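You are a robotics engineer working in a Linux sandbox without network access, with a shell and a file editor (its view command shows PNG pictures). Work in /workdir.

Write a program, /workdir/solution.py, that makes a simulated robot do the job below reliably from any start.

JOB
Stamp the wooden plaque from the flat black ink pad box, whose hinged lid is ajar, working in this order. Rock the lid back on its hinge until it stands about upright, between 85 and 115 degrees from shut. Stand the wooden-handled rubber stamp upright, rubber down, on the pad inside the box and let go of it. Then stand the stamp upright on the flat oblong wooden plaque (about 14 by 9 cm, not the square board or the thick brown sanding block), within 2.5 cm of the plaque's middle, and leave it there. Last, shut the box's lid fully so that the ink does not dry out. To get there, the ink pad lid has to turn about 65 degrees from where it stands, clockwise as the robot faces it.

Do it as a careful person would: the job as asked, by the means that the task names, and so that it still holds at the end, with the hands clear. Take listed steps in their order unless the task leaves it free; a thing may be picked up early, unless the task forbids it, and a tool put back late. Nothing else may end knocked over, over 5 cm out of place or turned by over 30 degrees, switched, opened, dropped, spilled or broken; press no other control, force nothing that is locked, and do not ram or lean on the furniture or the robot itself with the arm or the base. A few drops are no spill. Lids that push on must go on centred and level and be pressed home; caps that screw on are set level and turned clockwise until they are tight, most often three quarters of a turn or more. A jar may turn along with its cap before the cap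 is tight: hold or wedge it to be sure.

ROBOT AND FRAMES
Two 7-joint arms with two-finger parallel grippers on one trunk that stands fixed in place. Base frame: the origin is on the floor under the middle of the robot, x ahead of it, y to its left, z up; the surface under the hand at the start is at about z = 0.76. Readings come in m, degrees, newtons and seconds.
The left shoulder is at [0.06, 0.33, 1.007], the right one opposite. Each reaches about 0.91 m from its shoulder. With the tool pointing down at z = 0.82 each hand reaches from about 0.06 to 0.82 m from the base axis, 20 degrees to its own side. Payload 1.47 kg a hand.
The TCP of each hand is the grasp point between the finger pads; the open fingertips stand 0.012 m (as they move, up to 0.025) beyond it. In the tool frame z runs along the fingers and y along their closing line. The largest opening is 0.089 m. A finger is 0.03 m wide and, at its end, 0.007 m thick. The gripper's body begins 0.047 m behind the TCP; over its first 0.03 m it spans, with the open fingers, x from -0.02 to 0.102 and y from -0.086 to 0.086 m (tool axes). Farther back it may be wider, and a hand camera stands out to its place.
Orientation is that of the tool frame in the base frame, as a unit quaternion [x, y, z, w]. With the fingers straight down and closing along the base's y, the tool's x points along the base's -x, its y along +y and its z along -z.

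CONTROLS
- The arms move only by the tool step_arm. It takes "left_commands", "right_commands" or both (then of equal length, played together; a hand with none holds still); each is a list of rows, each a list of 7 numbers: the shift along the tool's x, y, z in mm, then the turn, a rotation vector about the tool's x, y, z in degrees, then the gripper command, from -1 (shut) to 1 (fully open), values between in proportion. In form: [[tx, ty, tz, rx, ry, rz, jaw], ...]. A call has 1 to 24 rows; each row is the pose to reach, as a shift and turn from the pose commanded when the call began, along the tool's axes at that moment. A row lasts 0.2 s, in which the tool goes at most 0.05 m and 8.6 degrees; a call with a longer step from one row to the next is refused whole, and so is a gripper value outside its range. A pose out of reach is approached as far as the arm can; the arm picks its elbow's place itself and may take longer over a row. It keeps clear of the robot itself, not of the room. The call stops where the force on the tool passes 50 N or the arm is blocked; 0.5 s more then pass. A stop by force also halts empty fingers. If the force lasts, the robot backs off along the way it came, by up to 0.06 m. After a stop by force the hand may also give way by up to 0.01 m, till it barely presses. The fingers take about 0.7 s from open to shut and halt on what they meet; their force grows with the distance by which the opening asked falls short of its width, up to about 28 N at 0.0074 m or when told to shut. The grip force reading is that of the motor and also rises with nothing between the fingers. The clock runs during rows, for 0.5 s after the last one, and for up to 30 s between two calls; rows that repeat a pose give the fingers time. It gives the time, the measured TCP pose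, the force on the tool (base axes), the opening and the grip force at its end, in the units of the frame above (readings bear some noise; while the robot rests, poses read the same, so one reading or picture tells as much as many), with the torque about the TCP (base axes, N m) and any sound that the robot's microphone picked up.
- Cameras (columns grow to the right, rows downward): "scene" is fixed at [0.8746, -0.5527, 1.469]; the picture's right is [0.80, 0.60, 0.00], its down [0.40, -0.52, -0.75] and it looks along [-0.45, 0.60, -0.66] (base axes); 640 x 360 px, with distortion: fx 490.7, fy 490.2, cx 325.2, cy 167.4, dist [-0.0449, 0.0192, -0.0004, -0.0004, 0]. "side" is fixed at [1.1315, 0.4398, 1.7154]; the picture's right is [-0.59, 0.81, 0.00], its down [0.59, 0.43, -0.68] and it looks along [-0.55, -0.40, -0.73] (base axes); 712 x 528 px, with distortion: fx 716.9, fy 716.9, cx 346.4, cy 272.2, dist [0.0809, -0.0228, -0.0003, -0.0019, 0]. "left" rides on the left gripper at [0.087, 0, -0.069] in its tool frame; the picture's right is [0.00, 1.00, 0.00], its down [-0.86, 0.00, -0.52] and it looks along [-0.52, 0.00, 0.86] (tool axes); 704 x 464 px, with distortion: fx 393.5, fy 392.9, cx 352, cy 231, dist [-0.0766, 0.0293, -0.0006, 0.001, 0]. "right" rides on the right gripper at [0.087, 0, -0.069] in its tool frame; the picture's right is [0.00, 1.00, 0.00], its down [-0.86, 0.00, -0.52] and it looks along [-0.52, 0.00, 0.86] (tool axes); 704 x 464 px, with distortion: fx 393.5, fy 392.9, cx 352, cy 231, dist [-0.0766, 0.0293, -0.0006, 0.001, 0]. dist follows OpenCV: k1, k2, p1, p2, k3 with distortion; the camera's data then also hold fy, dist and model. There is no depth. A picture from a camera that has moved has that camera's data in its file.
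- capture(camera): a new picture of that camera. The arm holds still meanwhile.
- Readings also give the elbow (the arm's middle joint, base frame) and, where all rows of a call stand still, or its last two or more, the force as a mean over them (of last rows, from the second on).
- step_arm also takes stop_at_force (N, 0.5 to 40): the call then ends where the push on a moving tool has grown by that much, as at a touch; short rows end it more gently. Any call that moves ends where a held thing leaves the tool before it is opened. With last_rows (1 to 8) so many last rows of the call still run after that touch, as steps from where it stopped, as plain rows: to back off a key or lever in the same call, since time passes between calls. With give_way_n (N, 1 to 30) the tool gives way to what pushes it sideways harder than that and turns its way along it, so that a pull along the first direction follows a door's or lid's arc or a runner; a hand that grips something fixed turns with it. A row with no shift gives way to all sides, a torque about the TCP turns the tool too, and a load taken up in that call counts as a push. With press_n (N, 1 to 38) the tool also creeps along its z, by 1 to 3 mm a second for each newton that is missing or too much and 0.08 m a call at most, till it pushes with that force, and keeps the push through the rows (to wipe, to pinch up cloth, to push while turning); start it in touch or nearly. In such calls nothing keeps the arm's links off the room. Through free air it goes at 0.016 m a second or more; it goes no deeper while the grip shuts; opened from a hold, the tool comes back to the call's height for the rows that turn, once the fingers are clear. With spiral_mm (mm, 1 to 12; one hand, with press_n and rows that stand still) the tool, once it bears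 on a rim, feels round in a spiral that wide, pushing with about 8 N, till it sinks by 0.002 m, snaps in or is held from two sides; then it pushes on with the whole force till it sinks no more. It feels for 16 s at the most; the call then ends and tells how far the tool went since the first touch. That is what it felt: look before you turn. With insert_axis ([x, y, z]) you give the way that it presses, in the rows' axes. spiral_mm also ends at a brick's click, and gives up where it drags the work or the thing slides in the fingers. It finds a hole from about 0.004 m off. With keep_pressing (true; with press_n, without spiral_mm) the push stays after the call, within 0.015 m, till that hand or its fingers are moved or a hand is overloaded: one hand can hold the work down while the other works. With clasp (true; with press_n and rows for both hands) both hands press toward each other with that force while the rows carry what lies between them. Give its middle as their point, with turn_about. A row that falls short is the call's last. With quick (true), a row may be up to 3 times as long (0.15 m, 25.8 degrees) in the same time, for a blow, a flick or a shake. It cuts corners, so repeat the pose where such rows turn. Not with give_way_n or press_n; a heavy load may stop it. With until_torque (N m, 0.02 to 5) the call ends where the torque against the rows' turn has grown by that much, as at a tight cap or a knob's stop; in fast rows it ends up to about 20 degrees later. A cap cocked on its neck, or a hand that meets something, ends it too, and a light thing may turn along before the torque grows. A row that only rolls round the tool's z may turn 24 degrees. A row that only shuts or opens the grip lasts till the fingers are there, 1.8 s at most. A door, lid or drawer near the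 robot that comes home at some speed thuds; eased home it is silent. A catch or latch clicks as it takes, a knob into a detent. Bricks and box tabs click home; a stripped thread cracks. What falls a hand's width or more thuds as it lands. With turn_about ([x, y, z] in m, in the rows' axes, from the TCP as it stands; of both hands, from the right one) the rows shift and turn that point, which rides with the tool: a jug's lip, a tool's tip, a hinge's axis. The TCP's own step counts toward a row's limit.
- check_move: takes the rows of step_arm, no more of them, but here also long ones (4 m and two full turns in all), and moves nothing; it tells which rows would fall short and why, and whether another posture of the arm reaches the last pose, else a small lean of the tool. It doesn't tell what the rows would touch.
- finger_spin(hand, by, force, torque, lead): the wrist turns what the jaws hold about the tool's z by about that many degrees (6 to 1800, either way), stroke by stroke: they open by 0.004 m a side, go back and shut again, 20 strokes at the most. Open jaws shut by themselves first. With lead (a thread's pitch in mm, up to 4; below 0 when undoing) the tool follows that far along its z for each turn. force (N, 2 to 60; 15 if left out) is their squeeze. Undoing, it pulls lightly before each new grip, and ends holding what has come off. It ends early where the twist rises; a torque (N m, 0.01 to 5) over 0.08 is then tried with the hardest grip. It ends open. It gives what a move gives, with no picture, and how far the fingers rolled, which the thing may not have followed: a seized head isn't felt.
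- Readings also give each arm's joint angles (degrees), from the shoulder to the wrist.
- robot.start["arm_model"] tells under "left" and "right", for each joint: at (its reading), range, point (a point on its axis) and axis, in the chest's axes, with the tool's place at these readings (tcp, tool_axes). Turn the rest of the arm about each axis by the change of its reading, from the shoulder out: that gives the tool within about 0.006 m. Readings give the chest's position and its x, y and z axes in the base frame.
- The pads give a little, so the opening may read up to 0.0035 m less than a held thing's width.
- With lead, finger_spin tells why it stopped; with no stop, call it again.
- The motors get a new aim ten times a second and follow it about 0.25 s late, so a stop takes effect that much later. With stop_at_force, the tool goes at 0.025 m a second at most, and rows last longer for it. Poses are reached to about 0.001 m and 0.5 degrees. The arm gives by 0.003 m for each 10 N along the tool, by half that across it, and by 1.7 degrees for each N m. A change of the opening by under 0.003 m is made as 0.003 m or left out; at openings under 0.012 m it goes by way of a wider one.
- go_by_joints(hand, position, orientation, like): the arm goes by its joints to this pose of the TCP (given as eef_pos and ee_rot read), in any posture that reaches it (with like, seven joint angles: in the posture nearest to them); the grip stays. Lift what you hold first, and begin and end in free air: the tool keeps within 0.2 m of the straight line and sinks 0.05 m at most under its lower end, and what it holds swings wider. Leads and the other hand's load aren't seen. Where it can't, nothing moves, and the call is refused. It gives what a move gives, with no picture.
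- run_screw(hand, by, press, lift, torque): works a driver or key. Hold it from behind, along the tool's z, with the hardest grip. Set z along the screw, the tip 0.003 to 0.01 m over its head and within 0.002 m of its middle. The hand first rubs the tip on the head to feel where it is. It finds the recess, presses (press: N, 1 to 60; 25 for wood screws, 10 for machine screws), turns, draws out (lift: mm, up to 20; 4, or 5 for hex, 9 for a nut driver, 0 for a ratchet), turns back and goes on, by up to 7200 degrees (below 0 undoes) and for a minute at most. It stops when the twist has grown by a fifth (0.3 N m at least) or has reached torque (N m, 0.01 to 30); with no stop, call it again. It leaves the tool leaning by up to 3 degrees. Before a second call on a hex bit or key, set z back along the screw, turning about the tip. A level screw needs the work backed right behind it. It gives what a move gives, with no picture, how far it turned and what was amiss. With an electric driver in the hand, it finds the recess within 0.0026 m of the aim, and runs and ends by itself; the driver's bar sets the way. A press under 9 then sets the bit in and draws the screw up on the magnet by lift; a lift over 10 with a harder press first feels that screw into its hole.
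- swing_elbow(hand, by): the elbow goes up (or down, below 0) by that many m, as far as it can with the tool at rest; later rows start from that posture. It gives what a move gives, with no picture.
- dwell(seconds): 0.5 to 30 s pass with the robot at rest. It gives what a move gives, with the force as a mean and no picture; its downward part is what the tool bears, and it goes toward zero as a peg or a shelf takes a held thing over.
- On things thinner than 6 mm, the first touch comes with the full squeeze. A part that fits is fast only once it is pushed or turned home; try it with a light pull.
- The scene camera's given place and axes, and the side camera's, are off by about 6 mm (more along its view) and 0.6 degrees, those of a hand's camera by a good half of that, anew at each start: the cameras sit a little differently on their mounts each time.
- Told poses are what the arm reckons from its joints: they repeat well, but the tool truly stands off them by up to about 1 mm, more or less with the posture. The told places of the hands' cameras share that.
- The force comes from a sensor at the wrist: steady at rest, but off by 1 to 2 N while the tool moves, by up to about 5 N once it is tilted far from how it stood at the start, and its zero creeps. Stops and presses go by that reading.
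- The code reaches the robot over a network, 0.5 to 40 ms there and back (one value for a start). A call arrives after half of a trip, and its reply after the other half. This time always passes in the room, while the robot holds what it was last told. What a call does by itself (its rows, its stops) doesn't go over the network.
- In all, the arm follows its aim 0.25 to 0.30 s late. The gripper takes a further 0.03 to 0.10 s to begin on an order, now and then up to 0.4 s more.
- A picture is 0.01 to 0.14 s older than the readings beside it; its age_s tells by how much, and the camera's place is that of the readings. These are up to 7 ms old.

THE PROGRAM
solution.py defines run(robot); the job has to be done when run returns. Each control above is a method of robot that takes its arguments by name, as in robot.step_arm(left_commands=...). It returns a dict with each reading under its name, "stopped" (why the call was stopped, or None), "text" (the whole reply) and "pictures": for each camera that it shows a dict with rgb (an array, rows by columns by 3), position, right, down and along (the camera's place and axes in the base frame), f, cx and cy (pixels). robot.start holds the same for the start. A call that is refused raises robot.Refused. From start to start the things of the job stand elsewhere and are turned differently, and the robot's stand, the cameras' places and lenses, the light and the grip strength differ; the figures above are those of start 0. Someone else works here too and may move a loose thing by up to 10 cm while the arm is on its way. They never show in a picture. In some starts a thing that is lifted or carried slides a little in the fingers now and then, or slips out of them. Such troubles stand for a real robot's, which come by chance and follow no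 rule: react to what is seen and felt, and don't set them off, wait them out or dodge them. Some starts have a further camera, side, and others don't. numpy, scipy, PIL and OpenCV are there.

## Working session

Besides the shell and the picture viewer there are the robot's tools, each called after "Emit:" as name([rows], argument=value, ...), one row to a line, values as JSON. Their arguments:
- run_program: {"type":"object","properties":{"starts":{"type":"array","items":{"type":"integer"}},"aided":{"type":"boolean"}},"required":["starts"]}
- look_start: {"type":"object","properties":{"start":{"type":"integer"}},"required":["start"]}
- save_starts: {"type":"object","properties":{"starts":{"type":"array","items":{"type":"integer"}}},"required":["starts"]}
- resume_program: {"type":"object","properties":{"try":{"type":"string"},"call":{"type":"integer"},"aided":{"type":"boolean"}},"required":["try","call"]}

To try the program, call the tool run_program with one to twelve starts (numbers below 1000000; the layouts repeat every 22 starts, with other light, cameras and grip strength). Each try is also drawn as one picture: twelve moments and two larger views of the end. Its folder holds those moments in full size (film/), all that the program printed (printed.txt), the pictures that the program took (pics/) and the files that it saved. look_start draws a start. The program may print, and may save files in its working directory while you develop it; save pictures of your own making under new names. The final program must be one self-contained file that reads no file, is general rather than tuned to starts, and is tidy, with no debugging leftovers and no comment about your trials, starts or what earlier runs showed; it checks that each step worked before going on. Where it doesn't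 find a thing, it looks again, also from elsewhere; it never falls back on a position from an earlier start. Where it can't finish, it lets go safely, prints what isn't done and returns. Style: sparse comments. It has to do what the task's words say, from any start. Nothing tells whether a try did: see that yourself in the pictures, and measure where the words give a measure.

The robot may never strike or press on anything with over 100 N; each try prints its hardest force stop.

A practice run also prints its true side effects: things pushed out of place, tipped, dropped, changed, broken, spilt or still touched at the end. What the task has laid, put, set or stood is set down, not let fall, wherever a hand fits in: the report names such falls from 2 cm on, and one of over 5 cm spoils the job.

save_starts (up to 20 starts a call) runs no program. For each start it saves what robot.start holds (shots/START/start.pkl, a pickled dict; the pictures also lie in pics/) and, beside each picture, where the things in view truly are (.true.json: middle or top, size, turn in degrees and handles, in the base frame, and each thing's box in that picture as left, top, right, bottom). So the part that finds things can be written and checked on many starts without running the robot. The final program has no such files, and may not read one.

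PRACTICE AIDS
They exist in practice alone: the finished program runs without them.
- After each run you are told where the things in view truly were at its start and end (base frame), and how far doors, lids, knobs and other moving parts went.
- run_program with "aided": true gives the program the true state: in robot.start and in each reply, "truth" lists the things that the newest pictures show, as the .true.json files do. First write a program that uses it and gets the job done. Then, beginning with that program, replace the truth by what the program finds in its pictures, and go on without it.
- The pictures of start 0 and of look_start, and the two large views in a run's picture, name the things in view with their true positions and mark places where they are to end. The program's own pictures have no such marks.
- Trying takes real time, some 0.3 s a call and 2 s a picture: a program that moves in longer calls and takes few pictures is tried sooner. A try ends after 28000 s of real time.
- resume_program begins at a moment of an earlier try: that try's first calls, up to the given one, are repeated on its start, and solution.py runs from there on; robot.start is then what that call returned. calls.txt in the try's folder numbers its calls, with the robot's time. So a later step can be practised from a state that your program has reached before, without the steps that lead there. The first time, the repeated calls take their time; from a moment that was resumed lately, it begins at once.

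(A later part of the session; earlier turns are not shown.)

```bash
cd /workdir; cat dev/c_motion.py dev/d_plans.py
```

```text
# ---------------------------------------------------------------- arms

MAX_OPENING = 0.089
TIP = 0.025
TRAVEL = TABLE + 0.17
CAMERA_PLACE = np.array([0.087, 0.0, -0.069])


def fingertip(opening):
    """How far the fingertips stand beyond the TCP; they swing back as the jaws open."""
    return TIP - 0.013 * (opening / MAX_OPENING) ** 3.5


@functools.lru_cache
def hand_points(opening):
    """Points on the fingers, their links, the gripper's body and the wrist, in the tool frame."""
    half, tip = opening / 2, fingertip(opening)
    across = (-0.015, 0, 0.015)
    parts = [lattice(across, (half, half + 0.007), np.linspace(tip - 0.021, tip, 6)),
             lattice(across, (half + 0.016,), np.linspace(tip - 0.045, tip - 0.022, 4)),
             lattice(across, (half + 0.015, half + 0.03), (tip - 0.06, tip - 0.05)),
             lattice((-0.02, 0, 0.02), np.linspace(0, 0.086, 6), (-0.047,)),
             lattice(np.linspace(0.035, 0.102, 5), (0, 0.018, 0.035), (-0.047,)),
             lattice((-0.04, 0.102), (0, 0.025, 0.05), (-0.08, -0.11)),
             lattice((-0.05, 0.05), (0, 0.05), (-0.15, -0.19, -0.23, -0.27))]
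    points = np.vstack(parts)
    return np.vstack([points, points * [1, -1, 1]])


def distances(points, solids):
    """Of each point from the nearest of the blocks, given as (middle, axes, half sizes)."""
    least = np.full(len(points), np.inf)
    for middle, axes, half in solids:
        excess = np.abs((points - middle) @ axes) - half
        least = np.minimum(least, np.linalg.norm(np.maximum(excess, 0), axis=1) + np.minimum(excess.max(axis=1), 0))
    return least


def clearance(points, solids):
    return min(points[:, 2].min() - TABLE, distances(points, solids).min())


def crowding(poses, opening, solids, margin=0.02):
    """Cost of coming near the solids, and of the gripper's body hanging low among other things."""
    shape = hand_points(opening)
    points = np.vstack([p + shape @ R.T for p, R in poses])
    gap = clearance(points, solids)
    if gap < 0.003:
        return np.inf
    body = points[np.tile(shape[:, 2] < -0.045, len(poses)), 2].min() - TABLE
    return 3 * max(0, 1 - gap / margin) ** 2 + (max(0, 0.10 - body) / 0.03) ** 2


class Arm:
    def __init__(self, robot, name):
        self.robot, self.name = robot, name
        self.jaw = 1.0
        self.reading = robot.start
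        model = robot.start["arm_model"][name]
        joints, z = np.array(model["point"]), np.array(model["tool_axes"])[2]
        self.shoulder = robot.start["chest position"] + joints[1] @ np.array(robot.start["chest axes"])
        self.span = np.linalg.norm(joints[3] - joints[1]) + np.linalg.norm(joints[5] - joints[3])
        to_tcp = model["tcp"] - joints[5]
        self.wrist_back = abs(to_tcp @ z)
        self.wrist_aside = np.sqrt(to_tcp @ to_tcp - self.wrist_back ** 2)
        self.outward = np.sign(self.shoulder[1])
        yaw = self.outward * 30 * DEG
        self.rest = at_height(self.shoulder + 0.44 * heading(yaw), TABLE + 0.27), tool_axes(yaw)
        self.signs = np.sign([model["axis"][0][2], -z @ model["axis"][6]])

    @property
    def position(self):
        return np.array(self.reading[self.name + "_eef_pos"])

    @property
    def axes(self):
        return Rotation.from_quat(self.reading[self.name + "_ee_rot"]).as_matrix()

    @property
    def opening(self):
        return self.reading[self.name + "_opening"]

    def wrist(self, p, R):
        """How far the arm has to stretch for a pose, and how far its last joint has to roll."""
        x, y, z = (p - self.wrist_back * R[:, 2] - self.shoulder) @ R
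        return np.hypot(np.hypot(x, y) - self.wrist_aside, z), np.arctan2(y, x)

    def strain(self, poses):
        """Cost of holding these poses in turn; infinite if one is out of reach."""
        stretch, roll = np.array([self.wrist(p, R) for p, R in poses]).T
        spare, roll = self.span - stretch.max(), np.abs(np.unwrap(roll)).max()
        if spare < 0.012 or stretch.min() < 0.25 or roll > 155 * DEG:
            return np.inf
        return (2 * max(0, 1 - spare / 0.06) ** 2 + (max(0, roll - 90 * DEG) / (50 * DEG)) ** 2
                + (max(0, 0.33 - stretch.min()) / 0.08) ** 2)

    def rows(self, poses):
        p0, R0 = self.position, self.axes
        rows, last = [], np.zeros(3)
        for p, R in poses:
            vector = turn_vector(R0.T @ R) / DEG
            if np.linalg.norm(vector - last) > 180:
                vector -= 360 * unit(vector)
            last = vector
            rows.append([*map(float, (p - p0) @ R0 * 1000), *map(float, vector), self.jaw])
        return rows

    def between(self, start, end, step=0.04, swing=7 * DEG):
        """Poses on the straight way to end, turning the way round that the last joint allows."""
        (p0, R0), (p1, R1) = start, end
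        expected = (bearing(p1 - self.shoulder) - bearing(p0 - self.shoulder)
                    + self.wrist(p1, R1)[1] - self.wrist(p0, R0)[1])
        yaw = wrap(bearing(R1[:, 0]) - bearing(R0[:, 0]))
        if abs(yaw) > 20 * DEG:
            yaw = expected + wrap(yaw - expected)
        rest = turn_vector(turn(-UP * yaw) @ R1 @ R0.T)
        count = int(np.ceil(max(1, np.linalg.norm(p1 - p0) / step, (abs(yaw) + np.linalg.norm(rest)) / swing)))
        return [(p0 + (p1 - p0) * t, turn(UP * yaw * t) @ turn(rest * t) @ R0)
                for t in np.arange(1, count + 1) / count]

    def through(self, waypoints, **pace):
        poses = [(self.position, self.axes)]
        for pose in waypoints:
            poses += self.between(poses[-1], pose, **pace)
        return poses[1:]

    def can_follow(self, waypoints):
        poses = self.through(waypoints)
        picks = np.unique(np.linspace(0, len(poses) - 1, 24).round().astype(int))
        try:
            reply = self.robot.check_move(**{self.name + "_commands": self.rows([poses[i] for i in picks])})
        except self.robot.Refused:
            return False
        return "fall short" not in reply["text"]

    def follow(self, poses, **options):
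        """Returns why the move was stopped, or None."""
        for i in range(0, len(poses), 24):
            rows = self.rows(poses[i:i + 24])
            self.reading = self.robot.step_arm(**{self.name + "_commands": rows}, **options)
            if self.reading["stopped"]:
                return self.reading["stopped"]
        return None

    def move(self, p, R=None, step=0.04, swing=7 * DEG, **options):
        return self.follow(self.through([(p, self.axes if R is None else R)], step=step, swing=swing), **options)

    def set_opening(self, opening):
        jaw = float(np.clip(2 * opening / MAX_OPENING - 1, -1, 1))
        if jaw != self.jaw:
            self.jaw = jaw
            self.reading = self.robot.step_arm(**{self.name + "_commands": [[0, 0, 0, 0, 0, 0, jaw]] * 3})

    def rise(self, height=TRAVEL):
        p = self.position
        if p[2] < height - 0.005:
            self.move(at_height(p, height), step=0.03)

    def travel(self, waypoints):
        """Go to the first pose through free air, in a posture from which the others can follow."""
        p, R = waypoints[0]
        if apart(p, self.position) < 0.02 and np.allclose(R, self.axes, atol=0.1):
            way = [(p, R)]
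        else:
            self.rise()
            way = [(at_height(p, max(p[2], TRAVEL)), R), (p, R)]
        if not self.can_follow(way + waypoints[1:]):
            self.rise(TRAVEL + 0.05)
            way = [(p, R)]
            if not (self.change_posture(at_height(p, max(p[2], TRAVEL + 0.05)), R) and self.can_follow(waypoints)):
                return False
        self.follow(self.through(way))
        return np.linalg.norm(self.position - p) < 0.006

    def change_posture(self, p, R):
        like = [self.signs[0] * bearing(p - self.shoulder) / DEG, 25, 0, 95, 0, 60,
                self.signs[1] * self.wrist(p, R)[1] / DEG]
        try:
            self.reading = self.robot.go_by_joints(
                hand=self.name, position=p.tolist(), orientation=Rotation.from_matrix(R).as_quat().tolist(),
                like=[float(angle) for angle in like])
        except self.robot.Refused:
            return False
        return not self.reading["stopped"]

    @property
    def parked(self):
        return np.linalg.norm(self.position - self.rest[0]) < 0.02

    def park(self):
        if not self.parked:
            self.travel([self.rest])


# ---------------------------------------------------------------- plans

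LID_OPEN = 100 * DEG
OVERLAP = 0.014
GRIP_OPENING = 0.056
CARRY = TABLE + 0.038


def cheapest(options, count=4):
    """The best few of (cost, ...) tuples."""
    return sorted((o for o in options if np.isfinite(o[0])), key=lambda o: o[0])[:count]


def raised(pose, height):
    return pose[0] + UP * height, pose[1]


def viewpoints(arms, target, toward, slant, solids, grip=None):
    """Hand poses that show the target above the fingers, at a slant from the direction toward."""
    options = []
    sight = unit([-0.28 if grip else -0.40, 0, 0.92])
    wanted = -np.cos(slant) * UP - np.sin(slant) * heading(toward)
    for arm in [grip.arm] if grip else arms:
        outward = bearing(target - arm.shoulder)
        turns = lattice(range(-135, 136, 15), (-10, 5, 23, 38, 52), (-25, 0, 25)) * DEG
        if grip:
            choices = [(0, turn(UP * yaw) @ grip.axes.T) for yaw in ALL_ROUND]
        else:
            choices = [(0.3 * abs(yaw) + abs(side), tool_axes(outward + yaw, lean, side)) for yaw, lean, side in turns]
        for cost, R in choices:
            ray = R @ sight
            p = target - 0.27 * ray - R @ CAMERA_PLACE
            p -= ray * max(0, (p[2] - (TRAVEL if grip else TABLE + 0.14)) / min(ray[2], -0.1))
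            cost += arm.strain([(p, R), (at_height(p, max(p[2], TRAVEL)), R)])
            cost += (np.arccos(np.clip(ray @ wanted, -1, 1)) / (12 * DEG)) ** 2
            if np.isfinite(cost):
                blocked = clearance(target - np.arange(0.03, 0.15, 0.01)[:, None] * ray, solids) < 0.015
                options.append((cost + 20 * blocked + 0.5 * arm.parked, arm, [(p, R)]))
    return cheapest(options)


def finger_on_lid(box, angle, R, opening):
    """TCP at which the shut fingers touch the lid, from inside when opening, else from outside."""
    along, _, normal = box.lid_axes(angle).T
    down = unit(R[:, 2] - box.side * (R[:, 2] @ box.side))
    facing = np.sign(R[:, 0] @ box.front) * (-1 if opening else 1)
    if opening:
        tip = box.pivot + box.LID * along + OVERLAP * down
        tip -= normal * max(0, OVERLAP * down @ normal - box.HOLLOW)
    else:
        edge = box.pivot + box.LID * along + box.THICK * normal
        tip = edge + OVERLAP * (down if down @ normal > 0 else -along)
    p = tip - R @ [0.015 * facing, 0, TIP]
    if not opening:
        ends = p + lattice((-0.015, 0.015), (-0.007, 0.007), (TIP,)) @ R.T
        p += normal * max(0, box.THICK - ((ends - box.pivot) @ normal).min())
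    return p


def lid_strokes(arms, box, end, solids):
    """Ways to push the lid to the angle end: hover, start, first touch, ..., last touch."""
    opening = end > box.angle
    angles = np.linspace(box.angle, end, int(np.ceil(abs(end - box.angle) / (3 * DEG))) + 1)
    away = box.front * (1 if opening else -1)
    options = []
    for ramp, side, flip in lattice((22, 12, 0, -12, -24), (0, -15, 15, -28, 28, -40, 40), (0, 1)):
        R = tool_axes(box.yaw + np.pi, ramp * DEG, side * DEG) @ turn(UP * np.pi * flip)
        touches = [(finger_on_lid(box, angle, R, opening), R) for angle in angles]
        start = touches[0][0] + 0.012 * away
        if not opening:
            start += 0.008 * box.lid_axes(box.angle)[:, 2] * (box.angle < 70 * DEG)
        hover = start - 0.07 * (R[:, 2] if opening and ramp > 0 else -UP)
        poses = [(hover, R), (start, R)] + touches
        cost = crowding(poses[:2] + touches[::4] + touches[-1:], 0, solids) + (side / 30) ** 2
        body = hand_points(0)
        body = body[body[:, 2] < -0.03]
        for angle, (p, _) in list(zip(angles, touches))[::4]:
            if clearance(p + body @ R.T, Box([*box.q[:4], angle]).blocks()) < 0.004:
                cost = np.inf
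        # A lid that is low is lifted on the slope of the fingers, so that the box is not shoved along.
        cost += ((22 - ramp) / 14) ** 2 if opening and box.angle < 60 * DEG else (ramp / 20) ** 2
        options += [(cost + arm.strain(poses + [raised(poses[-1], 0.07)]), arm, poses) for arm in arms]
    return cheapest(options)


class Grip:
    """How the stamp lies in a hand that takes it by the knob."""

    def __init__(self, arm, stamp, p, R):
        self.arm, self.origin = arm, (p, R)
        self.axes = R.T @ stamp.axes
        self.middle = (stamp.middle - p) @ R
        self.parts = [(part - p) @ R for part in stamp.parts()]
        self.points = np.vstack(self.parts)

    def pose(self, site, yaw):
        """The hand's pose at which the stamp touches down on the site."""
        R = turn(UP * yaw) @ turn([*site.stamp_tip, 0]) @ self.axes.T
        return self.lifted((site.top - R @ self.middle, R), site.top[2])

    def stamp_at(self, p, R):
        """The stamp as it would stand if it were let go at this pose."""
        foot = at_height(p + R @ self.middle, p[2] + (self.points @ R[2]).min())
        return Stamp([*foot, bearing(R @ self.axes[:, 0]), 0, 0])

    def lifted(self, pose, height=CARRY):
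        """The pose raised or lowered till the stamp's lowest point is at that height."""
        p, R = pose
        return at_height(p, height - (self.points @ R[2]).min()), R


def pose_cost(arm, pose, solids):
    lean = np.arccos(np.clip(-pose[1][2, 2], -1, 1))
    cost = arm.strain([pose, raised(pose, 0.07)]) + (max(0, lean - 45 * DEG) / (10 * DEG)) ** 2
    return cost + crowding([pose], GRIP_OPENING, solids) if np.isfinite(cost) and lean < 63 * DEG else np.inf


def grips(arms, stamp, solids):
    """Ways to take the stamp by its knob, with their costs; off the pads' middle where room is short."""
    upright = stamp.tilt < 10 * DEG
    offsets = sorted(lattice((0, -0.004, 0.004, -0.0075, 0.0075), (0,), np.arange(0, 0.018, 0.0025)), key=np.linalg.norm)
    fingers = hand_points(GRIP_OPENING)
    fingers = fingers[fingers[:, 2] > -0.03]
    options = []
    for yaw, lean in lattice(stamp.yaw + ALL_ROUND, (0, 12, 22, 30, 38, 46) if upright else range(-30, 61, 10)):
        R = tool_axes(yaw, lean * DEG)
        askew = np.arcsin(min(1, abs(R[:, 1] @ stamp.axes[:, 2]))) / DEG
        if askew > 31:
            continue
        for offset in offsets:
            p = stamp.knob - R @ (offset + [0, 0, 0.003])
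            if clearance(p + fingers @ R.T, solids) > 0.0035:
                cost = askew / 10 + 200 * np.linalg.norm(offset) + upright * ((lean - 15) / 25) ** 2
                options += [(cost + pose_cost(arm, (p, R), solids), Grip(arm, stamp, p, R)) for arm in arms]
                break
    return cheapest(options, len(options))


def placings(grip, site, solids, axes_now):
    """Hand poses that put the held stamp on the site, with their costs."""
    options = []
    for yaw in site.stamp_yaws:
        p, R = grip.pose(site, yaw)
        askew = abs(wrap(yaw - site.stamp_yaws[0], np.pi)) / (20 * DEG)
        cost = pose_cost(grip.arm, (p, R), solids) + askew ** 2 * (1 if isinstance(site, Box) else 0.03)
        options.append((cost + 0.2 * abs(wrap(bearing(R[:, 1]) - bearing(axes_now[:, 1]))), (p, R)))
    return cheapest(options, 3)


def transfers(arms, stamp, sites, solids, clutter):
    """Ways to take the stamp and put it on one of the sites: (cost, grip, site, the hand's pose there)."""
    return cheapest([(cost + more + clutter.under(grip.origin) + clutter.under(end), grip, site, end)
                     for (cost, grip), site in itertools.product(grips(arms, stamp, solids), sites)
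                     for more, end in placings(grip, site, solids, grip.origin[1])[:1]], 6)


def carry_route(grip, start, end, box, clutter):
    """Waypoints from start to end on which the hand and the stamp pass the raised lid, low if they can."""
    shape = np.vstack([grip.parts[0], grip.points[::4], hand_points(Stamp.KNOB_WIDTH)])
    posts = [at_height(box.foot + f * box.front + s * box.side, end[0][2])
             for f, s in ((0.09, 0), (0.02, 0.11), (0.02, -0.11), (-0.08, 0.12), (-0.08, -0.12))]
    high = TABLE + Box.RIM + Box.LID + 0.02 - CARRY
    routes = [[raised(start, high), raised(end, high), end]]
    for stops in ((), (0,), (1,), (2,), (3, 1), (4, 2), (1, 3), (2, 4)):
        points = [posts[i] for i in stops] + [end[0]]
        routes += [[(p, start[1] if i < leg else end[1]) for i, p in enumerate(points)] for leg in range(len(points))]
    options = []
    for route in routes:
        poses = [start]
        for pose in route:
            poses += grip.arm.between(poses[-1], pose, 0.015, 10 * DEG)
        gap = clearance(np.vstack([p + shape @ R.T for p, R in poses]), box.blocks()[1:])
        track = np.array([p for p, _ in poses])
        steps = np.linalg.norm(np.diff(track, axis=0), axis=1)
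        cost = 5 * steps.sum() + grip.arm.strain(poses) + 5 * max(0, 1 - gap / 0.02) ** 2 + 50 * (gap < 0.005)
        options.append((cost + (6 if route is routes[0] else 30 * steps @ clutter.at(track[1:])), route))
    return min(options, key=lambda option: option[0])[1]
```

```bash
cd /workdir; cat dev/x_job.py
```

```text
# ---------------------------------------------------------------- the job

STATIONS = ((0.53, 0.24, 0), (0.62, 0.22, -35), (0.48, 0.42, 25))
SIGHTLINES = np.array([(180, 25), (110, 32), (250, 32), (0, 5)]) * DEG


class Job:
    def __init__(self, robot):
        self.robot = robot
        self.arms = [Arm(robot, "left"), Arm(robot, "right")]
        self.fixed_cameras = [name for name in ("scene", "side") if name in robot.start["pictures"]]
        self.mounts = {arm.name: (np.zeros(6), 0.6) for arm in self.arms}
        self.known, self.fresh, self.doubted = {}, set(), []
        self.overviews, self.clutter, self.grip = [], None, None
        for arm in self.arms:
            self.calibrate(arm, robot.start["pictures"].get(arm.name))

    # Looking

    def calibrate(self, arm, picture):
        if picture and arm.opening > MAX_OPENING - 0.001 and self.mounts[arm.name][1] < 0.95:
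            self.mounts[arm.name] = max(self.mounts[arm.name], fit_mount(View(picture)), key=lambda m: m[1])

    def view(self, arm):
        picture = self.robot.capture(camera=arm.name)["pictures"][arm.name]
        self.calibrate(arm, picture)
        view = View(picture, self.mounts[arm.name][0], arm.opening)
        if self.grip:
            for part in self.grip.parts:
                view.hide(view.from_tool(part))
        return view

    def survey(self, station=STATIONS[0]):
        x, y, yaw = station
        for arm in self.arms:
            arm.travel([(np.array([x, arm.outward * y, TABLE + 0.36]), tool_axes(arm.outward * yaw * DEG, 38 * DEG))])
            arm.set_opening(MAX_OPENING)
        self.overviews = [self.view(arm) for arm in self.arms]
        self.overviews += [View(self.robot.capture(camera=name)["pictures"][name]) for name in self.fixed_cameras]
        self.clutter = Clutter(self.overviews)

    def guesses(self, kind):
        if kind in self.known:
            yield self.known[kind]
        else:
            yield from candidates(kind, self.overviews)[:2]
        for station in () if self.grip else STATIONS:
            self.survey(station)
            yield from candidates(kind, self.overviews)[:3]

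    def inspect(self, guess):
        """The thing at or near the guess, as close pictures show it; None if they do not."""
        kind, views = type(guess), []
        sightlines = list(SIGHTLINES)
        if kind is Box:
            # Seen from its front, an open box has the outline of one that faces the other way.
            sightlines[:3] = sorted(sightlines[:3], key=lambda line: abs(np.cos(line[0] - guess.yaw)))
        for toward, slant in sightlines:
            lid = self.known[Box].blocks()[1:] if kind is not Box and Box in self.known else []
            arm, _ = self.reach(viewpoints(self.arms, guess.middle, toward, slant, lid, self.grip), quietly=True)
            if arm is None:
                continue
            if not self.grip:
                arm.set_opening(MAX_OPENING)
            views = views[-1:] + [self.view(arm)]
            fit = refine(guess, views[-1:])
            unmoved = guess is self.known.get(kind) and apart(fit.foot, guess.foot) < 0.01
            if unmoved and agreement(fit, views[-1]) > kind.SURE:
                return fit
            fits = matches(kind, views[-1], guess.middle - 0.15, guess.middle + 0.15, [guess])[:6]
            if fits:
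                score, best = max((joint_fit(fit, views) for _, fit in fits), key=lambda f: f[0])
                if len(views) == 2 and score > kind.LIKELY:
                    return best
                if fits[0][0] > kind.LIKELY - 0.1:
                    guess = fits[0][1]
        return None

    def locate(self, kind):
        for guess in self.guesses(kind):
            thing = self.inspect(guess)
            if thing:
                return self.learn(thing)
        raise (Setback if self.grip else GiveUp)(f"the {kind.name} was not found")

    def learn(self, thing):
        thing = self.known[type(thing)] = thing.settled(self.known.values())
        self.fresh.add(type(thing))
        return thing

    def recall(self, kind):
        return self.known[kind] if kind in self.fresh else self.locate(kind)

    def still_there(self, thing, view, least_seen):
        """The thing as the picture shows it, or None if that is not about where it was."""
        fit = shifted(thing, view)
        if agreement(fit, view, least_seen) > 0.42 and fit.gap_to(thing) < 0.012:
            return self.learn(fit)
        # Where a proper look has already proved such a doubt wrong, the picture is at fault.
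        if any(type(other) is type(thing) and other.gap_to(thing) < 0.006 for other in self.doubted):
            return thing
        self.doubted.append(thing)
        return None

    def confirm(self, thing, arm, least_seen):
        seen = self.still_there(thing, self.view(arm), least_seen)
        if seen is None:
            raise Setback(f"the {thing.name} is no longer where it was")
        return seen

    # Moving

    def solids(self):
        return [block for kind in (Box, Plaque) if kind in self.known for block in self.known[kind].blocks()]

    def reach(self, options, quietly=False):
        """Bring a hand to the start of the first of these (cost, arm, poses) that it can follow."""
        for index, (_, arm, poses) in enumerate(options):
            for other in self.arms:
                if other is not arm:
                    other.park()
            if arm.travel(poses):
                return arm, index
        if quietly:
            return None, None
        raise Setback("no hand reaches the place")

    def push_lid(self, box, end):
        solids = self.known[Stamp].blocks() if Stamp in self.known else []
        options = lid_strokes(self.arms, box, end, solids)
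        arm, index = self.reach(options)
        seen = self.confirm(box, arm, 0.6)
        _, start, *touches = [(p + seen.foot - box.foot, R) for p, R in options[index][2]]
        arm.set_opening(0)
        if arm.move(*start, step=0.005, stop_at_force=4):
            raise Setback("the fingers met something on their way to the lid")
        self.confirm(seen, arm, 0.3)
        jammed = arm.follow(arm.through(touches[:1], step=0.004) + touches[1:], stop_at_force=8)
        self.known[Box] = Box([*seen.q[:4], end])
        self.fresh.discard(Box)
        if jammed or end > 10 * DEG:
            arm.move(arm.position + 0.015 * unit(start[0] - touches[0][0]), step=0.01)
        return arm

    def pick_up(self, stamp, options):
        """Take the stamp in the first of these ways that a hand can follow; returns the site it is for."""
        routes = []
        for cost, grip, _, end in options:
            up = grip.lifted(grip.origin)
            route = carry_route(grip, up, grip.lifted(end), self.known[Box], self.clutter)
            routes.append((cost, grip.arm, [raised(grip.origin, 0.07), grip.origin, up, *route, end]))
        arm, index = self.reach(routes)
        _, grip, site, _ = options[index]
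        arm.set_opening(GRIP_OPENING)
        seen = self.confirm(stamp, arm, 0.6)
        p = grip.origin[0] + seen.knob - stamp.knob
        if arm.move(p, grip.origin[1], step=0.005, stop_at_force=4):
            if arm.position[2] > p[2] + 0.004:
                raise Setback("the fingers met something on their way to the stamp")
            arm.move(arm.position + UP * 0.004)
        self.confirm(seen, arm, 0.3)
        arm.set_opening(0)
        self.fresh.discard(Stamp)
        self.grip = Grip(arm, seen, arm.position, arm.axes)
        self.carry([])
        self.carry([self.grip.lifted(self.grip.origin)], step=0.008)
        return site

    def carry(self, route, step=0.02):
        arm = self.grip.arm
        stopped = arm.follow(arm.through(route, step=step, swing=5 * DEG))
        if abs(arm.opening - Stamp.KNOB_WIDTH) > 0.008:
            self.known[Stamp] = Stamp([*at_height(arm.position, TABLE), self.known[Stamp].yaw, 0, 0])
            self.grip = None
            raise Setback("the stamp is not held by its knob")
        if stopped:
            raise Setback("the stamp could not be carried on")

    def bring_over(self, site):
        """Carry the stamp over the site, following it if it has been moved; the pose to set it down."""
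        grip, arm = self.grip, self.grip.arm
        for _ in range(4):
            for _, end in placings(grip, site, self.solids(), arm.axes):
                route = carry_route(grip, (arm.position, arm.axes), grip.lifted(end), self.known[Box], self.clutter)
                if arm.position[2] > TRAVEL - 0.01:
                    route = [(at_height(end[0], arm.position[2]), end[1]), grip.lifted(end)]
                if arm.can_follow(route + [end]):
                    break
            else:
                raise Setback("the hand does not reach the place for the stamp")
            self.carry(route)
            seen = site if isinstance(site, Spot) else self.still_there(site, self.view(arm), 0.3)
            if seen:
                return seen, (end[0] + seen.top - site.top, end[1])
            site = self.locate(type(site))
            self.carry([])
        raise Setback("the place for the stamp does not stay put")

    def set_down(self, end):
        grip, arm = self.grip, self.grip.arm
        self.carry([grip.lifted(end)], step=0.01)
        arm.move(*raised(end, -0.02), step=0.0015, stop_at_force=3)
        self.known[Stamp] = grip.stamp_at(arm.position, arm.axes)
        self.grip = None
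        arm.set_opening(GRIP_OPENING)
        arm.move(arm.position + UP * 0.07, step=0.015)
        return arm

    def move_aside(self, stamp, site):
        """Put the stamp on a bare spot: upright if a hand can, else lying with its knob toward the robot."""
        self.survey()
        self.clutter.forget(stamp)
        solids = self.solids()
        tipped = stamp.tilt > 25 * DEG
        places = self.clutter.free_places(stamp.middle if tipped else (stamp.foot + site.top) / 2, solids)
        if tipped:
            tip = stamp.q[4:6]
            yaws = np.pi + stamp.yaw - bearing(stamp.axes[:, 2]) + np.array([0, -20, 20, -40, 40]) * DEG
            # Let go a little short of upright, it settles on its rubber and the hand can stay steep.
            plans = [[Spot(place, unit(tip) * [16 * DEG, 24 * DEG]) for place in places],
                     [Spot(place, tip, yaws) for place in places]]
        else:
            plans = [[Spot(place) for place in places
                      if transfers(self.arms, Stamp([*place, 0, 0, 0]), [site], solids, self.clutter)]]
        options = [way for spots in plans for way in transfers(self.arms, stamp, spots, solids, self.clutter)]
        self.set_down(self.bring_over(self.pick_up(stamp, options))[1])
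        return self.locate(Stamp)

    def stand_stamp_on(self, kind):
        site, stamp = self.recall(kind), self.recall(Stamp)
        self.recall(Box)
        for _ in range(4):
            self.clutter.forget(stamp)
            options = transfers(self.arms, stamp, [site], self.solids(), self.clutter)
            if options and stamp.tilt < 60 * DEG:
                break
            stamp = self.move_aside(stamp, site)
        self.pick_up(stamp, options)
        site, end = self.bring_over(site)
        view = self.view(self.set_down(end))
        for thing in (site, self.known[Stamp]):
            fit = shifted(thing, view) if thing is site else refine(thing, [view])
            if agreement(fit, view, 0.6) > thing.LIKELY and fit.gap_to(thing) < 0.012:
                self.learn(fit)
            else:
                self.fresh.discard(type(thing))
        if not self.recall(kind).bears(self.recall(Stamp)):
            raise Setback(f"the stamp does not stand in the middle of the {kind.name}")

    def clear_hands(self):
        """Put back what is held and lift the hands out of the way."""
        if self.grip:
            grip, arm = self.grip, self.grip.arm
            if abs(arm.opening - Stamp.KNOB_WIDTH) < 0.008:
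                arm.travel([grip.lifted(grip.origin)])
                arm.move(at_height(arm.position, grip.origin[0][2] - 0.02), step=0.002, stop_at_force=3)
            self.grip = None
        for arm in self.arms:
            if arm.opening > 0.005:
                arm.set_opening(max(arm.opening, GRIP_OPENING))
            arm.rise()

    # The steps

    def open_lid(self):
        box = self.recall(Box)
        if abs(box.angle - LID_OPEN) > 11 * DEG:
            self.push_lid(box, LID_OPEN)
            if abs(self.locate(Box).angle - LID_OPEN) > 11 * DEG:
                raise Setback("the lid does not stand upright")

    def ink_stamp(self):
        self.open_lid()
        self.stand_stamp_on(Box)

    def stamp_plaque(self):
        self.stand_stamp_on(Plaque)

    def shut_lid(self):
        box = self.locate(Box)
        arm = self.push_lid(box, min(5 * DEG, box.angle - DEG))
        arm.move(arm.position - UP * 0.016, step=0.0006, stop_at_force=3)
        gap = clearance(arm.position + hand_points(0) @ arm.axes.T, []) - Box.RIM - Box.THICK
        self.known[Box] = Box([*self.known[Box].q[:4], 0])
        if self.locate(Box).angle > 5 * DEG or abs(gap) > 0.003:
            raise Setback("the lid is not shut")

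    def check_stamp(self):
        if not self.locate(Plaque).bears(self.locate(Stamp)):
            self.stand_stamp_on(Plaque)

    def persist(self, step, tries=7):
        for _ in range(tries):
            try:
                return step()
            except Setback as setback:
                reason = setback
                self.clear_hands()
                self.fresh.clear()
        raise GiveUp(reason)


def run(robot):
    job = Job(robot)
    to_do = [("open the lid", job.open_lid), ("ink the stamp", job.ink_stamp),
             ("stand the stamp on the plaque", job.stamp_plaque), ("shut the lid", job.shut_lid),
             ("make sure that the stamp still stands on the plaque", job.check_stamp)]
    try:
        job.survey()
        while to_do:
            job.persist(to_do[0][1])
            to_do.pop(0)
    except (GiveUp, robot.Refused) as reason:
        print(f"Stopped: {reason}. Not done: {'; '.join(task for task, _ in to_do)}.")
    job.clear_hands()
    for arm in job.arms:
        arm.park()
```

```bash
cd /workdir; cat dev/v_view.py dev/w_fit.py
```

```text
# ---------------------------------------------------------------- seeing

CAMERA_AXES = np.array([[0, 1, 0], [-0.8556, 0, -0.5177], [-0.5177, 0, 0.8556]]).T
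# Outline of one open finger in the tool frame: pairs of ends, listed with the finger to their right.
FINGER_EDGES = 0.001 * np.array([
    [(15, 47.5, 10.9), (15, 51.5, 10.9)], [(15, 52.1, 10), (15, 52.2, -3)], [(15, 53.2, -9), (15, 53.3, -24)],
    [(-11, 44.5, 10.7), (10, 44.5, 10.75)], [(-14.4, 44.5, -16), (-14.15, 44.5, 6)]])


def ramp(values, low, high):
    return np.clip((values - low) / (high - low), 0, 1)


def sample(image, pixels):
    flat = pixels.reshape(-1, pixels.shape[-2], 2).astype(np.float32)
    values = cv2.remap(image, flat, None, cv2.INTER_LINEAR, borderMode=cv2.BORDER_REPLICATE)
    return values.reshape(pixels.shape[:-1] + image.shape[2:])


class View:
    """A picture with its camera's geometry and maps of what is dark and what is wood."""

    def __init__(self, picture, mount=np.zeros(6), opening=None):
        self.picture, self.opening = picture, opening
        self.told_axes = np.column_stack([picture[key] for key in ("right", "down", "along")])
        self.correct(mount)
        rgb = cv2.GaussianBlur(np.float32(picture["rgb"]), (0, 0), 0.8)
        self.size = np.array(rgb.shape[1::-1])
        pixels = self.project(lattice(np.arange(0.4, 0.95, 0.01), np.arange(-0.6, 0.6, 0.01), (TABLE,)))
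        pixels = pixels[self.framed(pixels)]
        colours = sample(rgb, pixels) if len(pixels) > 200 else rgb[::8, ::8].reshape(-1, 3)
        colours = colours[colours[:, 2] >= np.percentile(colours[:, 2], 55)]
        self.colour = rgb / np.float32(np.median(colours, axis=0) + 1)
        red, green, blue = self.colour.transpose(2, 0, 1)
        self.warmth = (red - blue) / (red + 0.15)
        rubber = ramp((red - green) / (red + 0.1), 0.10, 0.17) * ramp(red, 0.12, 0.20)
        self.maps = {"wood": np.maximum(ramp(self.warmth, 0.08, 0.20) * ramp(red, 0.22, 0.40), rubber)}
        self.maps["dark"] = (1 - ramp(red, 0.48, 0.72)) * (1 - self.maps["wood"])
        self.steps = {"wood": 4 * np.clip(self.warmth, 0, 0.26), "dark": -2 * np.minimum(red, 0.9)}
        self.tone = np.log(self.colour + 0.1)
        grain = np.linalg.norm(self.tone - np.roll(self.tone, (2, 2), (0, 1)), axis=2)
        self.roughness = np.float32(cv2.medianBlur(np.uint8(255 * np.minimum(grain, 1)), 31)) / 255
        self.busy = np.max([*self.maps.values(), ramp(cv2.GaussianBlur(grain, (0, 0), 3), 0.09, 0.18)], axis=0)
        self.hidden = np.zeros(red.shape, np.uint8)
        if opening is not None:
            self.hide_fingers()

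    def correct(self, mount):
        self.place = self.picture["position"] + self.told_axes @ mount[:3]
        self.axes = self.told_axes @ turn(mount[3:])

    def from_tool(self, points):
        return self.picture["position"] + (points - CAMERA_PLACE) @ CAMERA_AXES @ self.told_axes.T

    def project(self, points):
        local = (points - self.place) @ self.axes
        depth = np.maximum(local[..., 2], 0.01)
        x, y = np.clip(local[..., 0] / depth, -2, 2), np.clip(local[..., 1] / depth, -2, 2)
        k1, k2, p1, p2, k3 = self.picture.get("dist", np.zeros(5))
        r = x * x + y * y
        bounded = np.minimum(r, 1.3)
        gain = 1 + bounded * (k1 + bounded * (k2 + bounded * k3))
        f = self.picture["f"]
        u = f * (x * gain + 2 * p1 * x * y + p2 * (r + 2 * x * x))
        v = self.picture.get("fy", f) * (y * gain + 2 * p2 * x * y + p1 * (r + 2 * y * y))
        return np.stack([u + self.picture["cx"], v + self.picture["cy"]], axis=-1)

    def framed(self, pixels):
        return ((pixels > 3) & (pixels < self.size - 4)).all(axis=-1)

    def hide(self, points):
        hull = cv2.convexHull(np.int32(self.project(points).round()))
        cv2.fillConvexPoly(self.hidden, hull, 1)
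        cv2.polylines(self.hidden, [hull], True, 1, 9)

    def hide_fingers(self):
        half, tip = self.opening / 2, fingertip(self.opening)
        for sign in (-1, 1):
            for outer, front, back in ((0.009, 0, 0.045), (0.017, 0.02, 0.045), (0.024, 0.038, 0.07),
                                       (0.04, 0.05, 0.07)):
                corners = lattice((-0.016, 0.016), (sign * half, sign * (half + outer)), (tip - front, tip - back))
                self.hide(self.from_tool(corners))


def edge_offsets(image, pixels, normals, reach):
    """Distance along each outward normal to the nearest strong fall of the image, and its height."""
    steps = np.arange(-reach - 3, reach + 4)
    profile = sample(image, pixels[:, None] + steps[:, None] * normals[:, None])
    fall = (profile[:, :-4] + profile[:, 1:-3] - profile[:, 3:-1] - profile[:, 4:]) / 2
    if fall.ndim == 3:
        fall = np.linalg.norm(fall, axis=2)
    middle = fall[:, 1:-1]
    peaks = (middle >= fall[:, :-2]) & (middle >= fall[:, 2:])
    best = np.argmax(np.minimum(middle, 0.8) * peaks * np.exp(-0.7 * (steps[3:-3] / reach) ** 2), axis=1)
    rows = np.arange(len(pixels))
    before, at, after = (fall[rows, best + k] for k in range(3))
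    fraction = np.clip(0.5 * (after - before) / np.maximum(2 * at - before - after, 1e-6), -0.5, 0.5)
    return best - reach + fraction, at * peaks[rows, best]


def slopes(function, q):
    value = function(q)
    return value, np.stack([(function(q + 1e-5 * e) - value) / 1e-5 for e in np.eye(len(q))], axis=-1)


def finger_outline(view):
    along = np.linspace(0, 1, 10)[:, None, None]
    points, normals = [], []
    for sign in (-1, 1):
        edges = FINGER_EDGES * [1, sign, 1]
        ends = view.project(view.from_tool(edges))
        run = ends[:, 1] - ends[:, 0]
        normal = sign * run[:, ::-1] * [1, -1] / np.linalg.norm(run, axis=1, keepdims=True)
        points.append((edges[:, 0] * (1 - along) + edges[:, 1] * along).reshape(-1, 3))
        normals.append(np.tile(normal, (len(along), 1)))
    return view.from_tool(np.vstack(points)), np.vstack(normals)


def fit_mount(view):
    """How a hand camera sits on its mount, from its picture of the open fingers; and how sure that is."""
    def pixels_at(mount):
        view.correct(mount)
        return view.project(points)

    mount = np.zeros(6)
    view.correct(mount)
    points, normals = finger_outline(view)
    image = -2 * np.minimum(view.colour[..., 0], 0.8)
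    shifts = lattice(range(-32, 33, 2), range(-32, 33, 2))
    trials = view.project(points) + shifts[:, None]
    contrast = sample(image, trials - 4 * normals) - sample(image, trials + 4 * normals)
    depth = np.median((points - view.place) @ view.axes[:, 2])
    mount[:2] = -shifts[contrast.mean(axis=1).argmax()] * depth / view.picture["f"]
    prior = np.diag(np.array([0.002] * 3 + [0.3 * DEG] * 3) ** -2.0)
    for reach in (10, 8, 5, 3, 3):
        pixels, change = slopes(pixels_at, mount)
        offsets, heights = edge_offsets(image, pixels, normals, reach)
        weights = ramp(heights, 0.15, 0.5) / (1 + (3 * offsets / reach) ** 2) * view.framed(pixels)
        J = np.einsum("ni,nik->nk", normals, change)
        mount = mount + np.linalg.solve(J.T * weights @ J + prior, J.T * weights @ offsets - prior @ mount)
    view.correct(mount)
    return mount, np.mean((np.abs(offsets) < 1) & (heights > 0.3))


def outline(thing, view, count):
    """Points on the visible edges as weights over the vertices; their normals, rim flags and groups."""
    parts = thing.parts()
    pixels = view.project(np.vstack(parts))
    hulls, first = [], 0
    for part in parts:
        ring = first + cv2.convexHull(np.float32(pixels[first:first + len(part)]), returnPoints=False).ravel()
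        run = pixels[np.roll(ring, -1)] - pixels[ring]
        length = np.linalg.norm(run, axis=1) + 1e-9
        hulls.append((ring, length, run[:, ::-1] * [1, -1] / length[:, None],
                      np.linalg.norm(part.mean(axis=0) - view.place)))
        first += len(part)
    spacing = sum(hull[1].sum() for hull in hulls) / count
    found = []
    for index, (ring, length, normal, depth) in enumerate(hulls):
        place = np.interp(np.arange(spacing / 2, length.sum(), spacing), np.r_[0, np.cumsum(length)],
                          np.arange(len(ring) + 1))
        edge = np.minimum(place.astype(int), len(ring) - 1)
        mix = np.zeros((len(edge), len(pixels)))
        mix[np.arange(len(edge)), ring[edge]] = 1 - (place - edge)
        mix[np.arange(len(edge)), np.roll(ring, -1)[edge]] += place - edge
        rim = np.ones(len(edge), bool)
        keep = mix[:, thing.SEAMS].sum(axis=1) < 0.99
        for k, (other, _, sides, other_depth) in enumerate(hulls):
            if k != index:
                # Of two edges that coincide, the earlier part's counts.
                out = (mix @ pixels @ sides.T - (pixels[other] * sides).sum(axis=1)).max(axis=1)
                outside = out > (1 if k < index else -1)
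                rim &= outside
                keep &= outside | (out < -1) & (thing.shade == "wood" and depth < other_depth)
        found.append((mix[keep], normal[edge][keep], rim[keep], np.full(keep.sum(), thing.GROUPS[index])))
    return [np.concatenate(column) for column in zip(*found)]


def in_sight(thing, view, pixels, inner):
    """Which outline points are neither out of the picture nor behind the fingers or another thing."""
    other = view.maps["dark" if thing.shade == "wood" else "wood"]
    return view.framed(pixels) & (sample(view.hidden, pixels) == 0) & (sample(other, inner) < 0.6)


def edge_evidence(thing, view, pixels, normals, rim, reach):
    """Where the picture's edges lie along the normals, and how clear they are."""
    offsets, heights = edge_offsets(view.steps[thing.shade], pixels, normals, reach)
    tone_offsets, tone_heights = edge_offsets(view.tone, pixels, normals, reach)
    clear = ramp(heights, 0.15, 0.4)
    tone_clear = thing.trust_in_tone * ramp(tone_heights - 1.5 * sample(view.roughness, pixels), 0.02, 0.14)
    # Against the same shade, or against black, the change of tone is what shows the edge.
    beyond = pixels + (reach + 2) * normals
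    alike = (sample(view.maps[thing.shade], beyond) > 0.7) | (sample(view.maps["dark"], beyond) > 0.7)
    by_tone = ~rim | alike & (tone_clear >= clear)
    return np.where(by_tone, tone_offsets, offsets), np.where(by_tone, tone_clear, clear)


def pixels_per_metre(view, point):
    return view.picture["f"] / max(0.05, (point - view.place) @ view.axes[:, 2])


def pooled(thing, support, seen, groups, least_seen):
    """Mean support of the points in sight; each group of parts has to bear its share."""
    means = [(support * seen)[..., groups == g].sum(axis=-1)
             / np.maximum(seen[..., groups == g].sum(axis=-1), least_seen * max(np.sum(groups == g), len(groups) / 6))
             for g in set(thing.GROUPS)]
    return np.prod(means, axis=0) ** (1 / len(means))


def support_of(thing, view, pixels, normals, rim):
    offsets, strengths = edge_evidence(thing, view, pixels, normals, rim, 3)
    slack = max(1.0, 0.0007 * pixels_per_metre(view, thing.foot))
    filled = ramp(sample(view.maps[thing.shade], pixels - 3 * normals), 0.2, 0.6)
    support = filled * (0.1 + 0.9 * strengths * (1 - ramp(np.abs(offsets), slack, 2 * slack)))
    return support, in_sight(thing, view, pixels, pixels - 3 * normals)


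def agreement(thing, view, least_seen=0.75):
    """From 0 to 1: how much of the thing's outline the picture bears out."""
    mix, normals, rim, groups = outline(thing, view, 200)
    pixels = view.project(mix @ np.vstack(thing.parts()))
    return pooled(thing, *support_of(thing, view, pixels, normals, rim), groups, least_seen)


def refine(thing, views, spread=None):
    """Pull the outline onto the pictures' edges; spread says how far each parameter may stray."""
    kind, start = type(thing), thing.q
    prior = np.diag((np.array(spread or thing.SPREAD) + 1e-6) ** -2.0)
    for reach in np.array([1.4, 1.4, 1, 0.7, 0.5, 0.35, 0.35, 0.35]) * thing.grain:
        matrix, vector = prior.copy(), prior @ (start - thing.q)
        for view in views:
            mix, normals, rim, _ = outline(thing, view, 200)
            pixels, change = slopes(lambda q: view.project(mix @ np.vstack(kind(q).parts())), thing.q)
            span = max(2, round(reach * pixels_per_metre(view, thing.foot)))
            offsets, weights = edge_evidence(thing, view, pixels, normals, rim, span)
            edges = pixels + offsets[:, None] * normals
            weights = weights * in_sight(thing, view, edges, edges - 3 * normals) / (1 + (2.5 * offsets / span) ** 2)
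            J = np.einsum("ni,nik->nk", normals, change)
            matrix += 0.3 * J.T * weights @ J
            vector += 0.3 * J.T * weights @ offsets
        thing = kind(thing.q + np.linalg.solve(matrix, vector))
    return thing


def shifted(thing, view):
    """The fit that only slides and turns the thing on its support."""
    return refine(thing, [view], thing.SPREAD[:4] + (0,) * (len(thing.q) - 4))


def sweep(shapes, view, low, high, count):
    """Slide the shapes, given at x = y = 0, over a rectangle of the table; the best distinct places."""
    kind = type(shapes[0])
    shade = view.maps[kind.shade]
    steps = np.arange(-4.5, 5) * kind.grain
    cell, found = 10 * kind.grain, []
    square = lattice(steps, steps, (0,))
    for middle in lattice(*(np.arange(a, b + cell / 2, cell) for a, b in zip(low[:2], high[:2])), (0,)):
        places = middle + square
        margin = max(2, 0.8 * kind.grain * pixels_per_metre(view, middle + UP * TABLE))
        cores = view.project(places[:, None, None] + np.array([shape.cores for shape in shapes]))
        cores = cores.reshape(len(places), -1, 2)
        filled = (sample(shade, cores) > 0.4) & view.framed(cores)
        for shape, likely in zip(shapes, filled.reshape(len(places), len(shapes), -1).mean(axis=2).T > 0.7):
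            if not likely.any():
                continue
            mix, normals, rim, groups = outline(shape.moved(middle), view, 80)
            pixels = view.project(places[likely, None] + mix @ np.vstack(shape.parts()))
            inner, outer = pixels - margin * normals, pixels + margin * normals
            contrast = 1 - sample(shade, outer)
            if kind is Stamp:
                tone = np.linalg.norm(sample(view.tone, inner) - sample(view.tone, outer), axis=-1)
                contrast = np.maximum(contrast * rim, ramp(tone - 2 * sample(view.roughness, pixels), 0.02, 0.25))
            support = sample(shade, inner) * (0.1 + 0.9 * contrast)
            score = pooled(shape, support, in_sight(shape, view, pixels, inner), groups, 0.75)
            found += [(score[i], shape, places[likely][i]) for i in np.argsort(-score)[:10] if score[i] > 0.3]
    best = []
    for _, shape, place in sorted(found, key=lambda f: -f[0])[:1500]:
        near = [other for other in best if apart(place + shape.middle, other.middle) < 0.035]
        if len(near) < count / 3 and len(best) < count:
            thing = shape.moved(place)
            if all(thing.gap_to(other) > 2 * kind.grain for other in near):
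                best.append(thing)
    return best


def matches(kind, view, low, high, seeds=(), count=36):
    """Distinct fits within a rectangle of the table, with their agreement, the best first."""
    fits = [refine(thing, [view]) for thing in [*seeds, *sweep(kind.shapes(), view, low, high, count)]]
    best = []
    for score, fit in sorted(((agreement(fit, view), fit) for fit in fits), key=lambda f: -f[0]):
        if score > 0.4 and all(fit.gap_to(other) > kind.grain for _, other in best):
            best.append((score, fit))
    return best


def joint_fit(thing, views):
    """One fit for several pictures, each of which may be off by a little; and its mean agreement."""
    thing = refine(thing, views)
    shift = (0.002, 0.002) + (0,) * (len(thing.q) - 2)
    fits = [refine(thing, [view], shift) for view in views]
    score = np.mean([agreement(fit, view) for fit, view in zip(fits, views)])
    score -= 20 * max(0, apart(fits[0].foot, fits[-1].foot) - 0.006)
    return score, type(thing)(np.mean([fit.q for fit in fits], axis=0))


def candidates(kind, views):
    """Where overviews of the table suggest the thing, the likeliest place first."""
    per_view = [matches(kind, view, *WORKSPACE) for view in views]

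    def backing(thing):
        return sum(max([score for score, fit in fits if fit.gap_to(thing) < 0.04], default=0) ** 6
                   for fits in per_view)

    best = []
    for _, thing in sorted(itertools.chain(*per_view), key=lambda f: -backing(f[1]) - f[0]):
        if all(apart(thing.middle, other.middle) > 0.05 for other in best):
            best.append(thing)
    return best


class Clutter:
    """Places near which no overview shows that there is free air just above the table."""
    CELL = 0.005

    def __init__(self, views):
        self.low = WORKSPACE[0] - 0.1
        xs, ys = (np.arange(a, b, self.CELL) for a, b in zip(self.low, WORKSPACE[1] + 0.1))
        self.layers = {}
        for height in (0, CARRY - TABLE):
            points = lattice(xs, ys, (TABLE + height,)).reshape(len(xs), len(ys), 3)
            taken = np.ones(points.shape[:2], np.float32)
            for view in views:
                pixels = view.project(points)
                taken = np.minimum(taken, np.where(view.framed(pixels), sample(view.busy, pixels), 1))
            disc = cv2.getStructuringElement(cv2.MORPH_ELLIPSE, (15, 15))
            self.layers[height > 0] = cv2.blur(cv2.dilate(cv2.medianBlur(np.float32(taken), 3), disc), (5, 5))
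        self.near_edge = xs[np.argmax(self.layers[False].mean(axis=1) < 0.7)]

    def cells(self, points):
        return (points[..., :2] - self.low)[..., ::-1] / self.CELL

    def at(self, points, aloft=True):
        return sample(self.layers[aloft], self.cells(points))

    def forget(self, thing):
        """Clear the place of a thing that is about to be taken away."""
        for layer in self.layers.values():
            cv2.circle(layer, np.int32(self.cells(thing.middle)).tolist(), round(0.07 / self.CELL), 0, -1)

    def under(self, pose):
        """Cost of the gripper's body hanging low where something may stand."""
        shape = hand_points(GRIP_OPENING)
        points = pose[0] + shape[shape[:, 2] < -0.045] @ pose[1].T
        low = 1 - ramp(points[:, 2] - TABLE, 0.04, 0.075)
        return 3 * np.max(self.at(points) * low * (points[:, 0] > self.near_edge + 0.02))

    def free_places(self, near, solids, count=6):
        places = lattice(np.arange(0.4, 0.73, 0.02), np.arange(-0.4, 0.41, 0.02), (TABLE,))
        places = places[distances(places, solids) > 0.06]
        cost = np.linalg.norm(places[:, :2] - near[:2], axis=1) + self.at(places, aloft=False)
        found = []
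        for place in places[np.argsort(cost)]:
            if len(found) < count and all(apart(place, other) > 0.05 for other in found):
                found.append(place)
        return found
```

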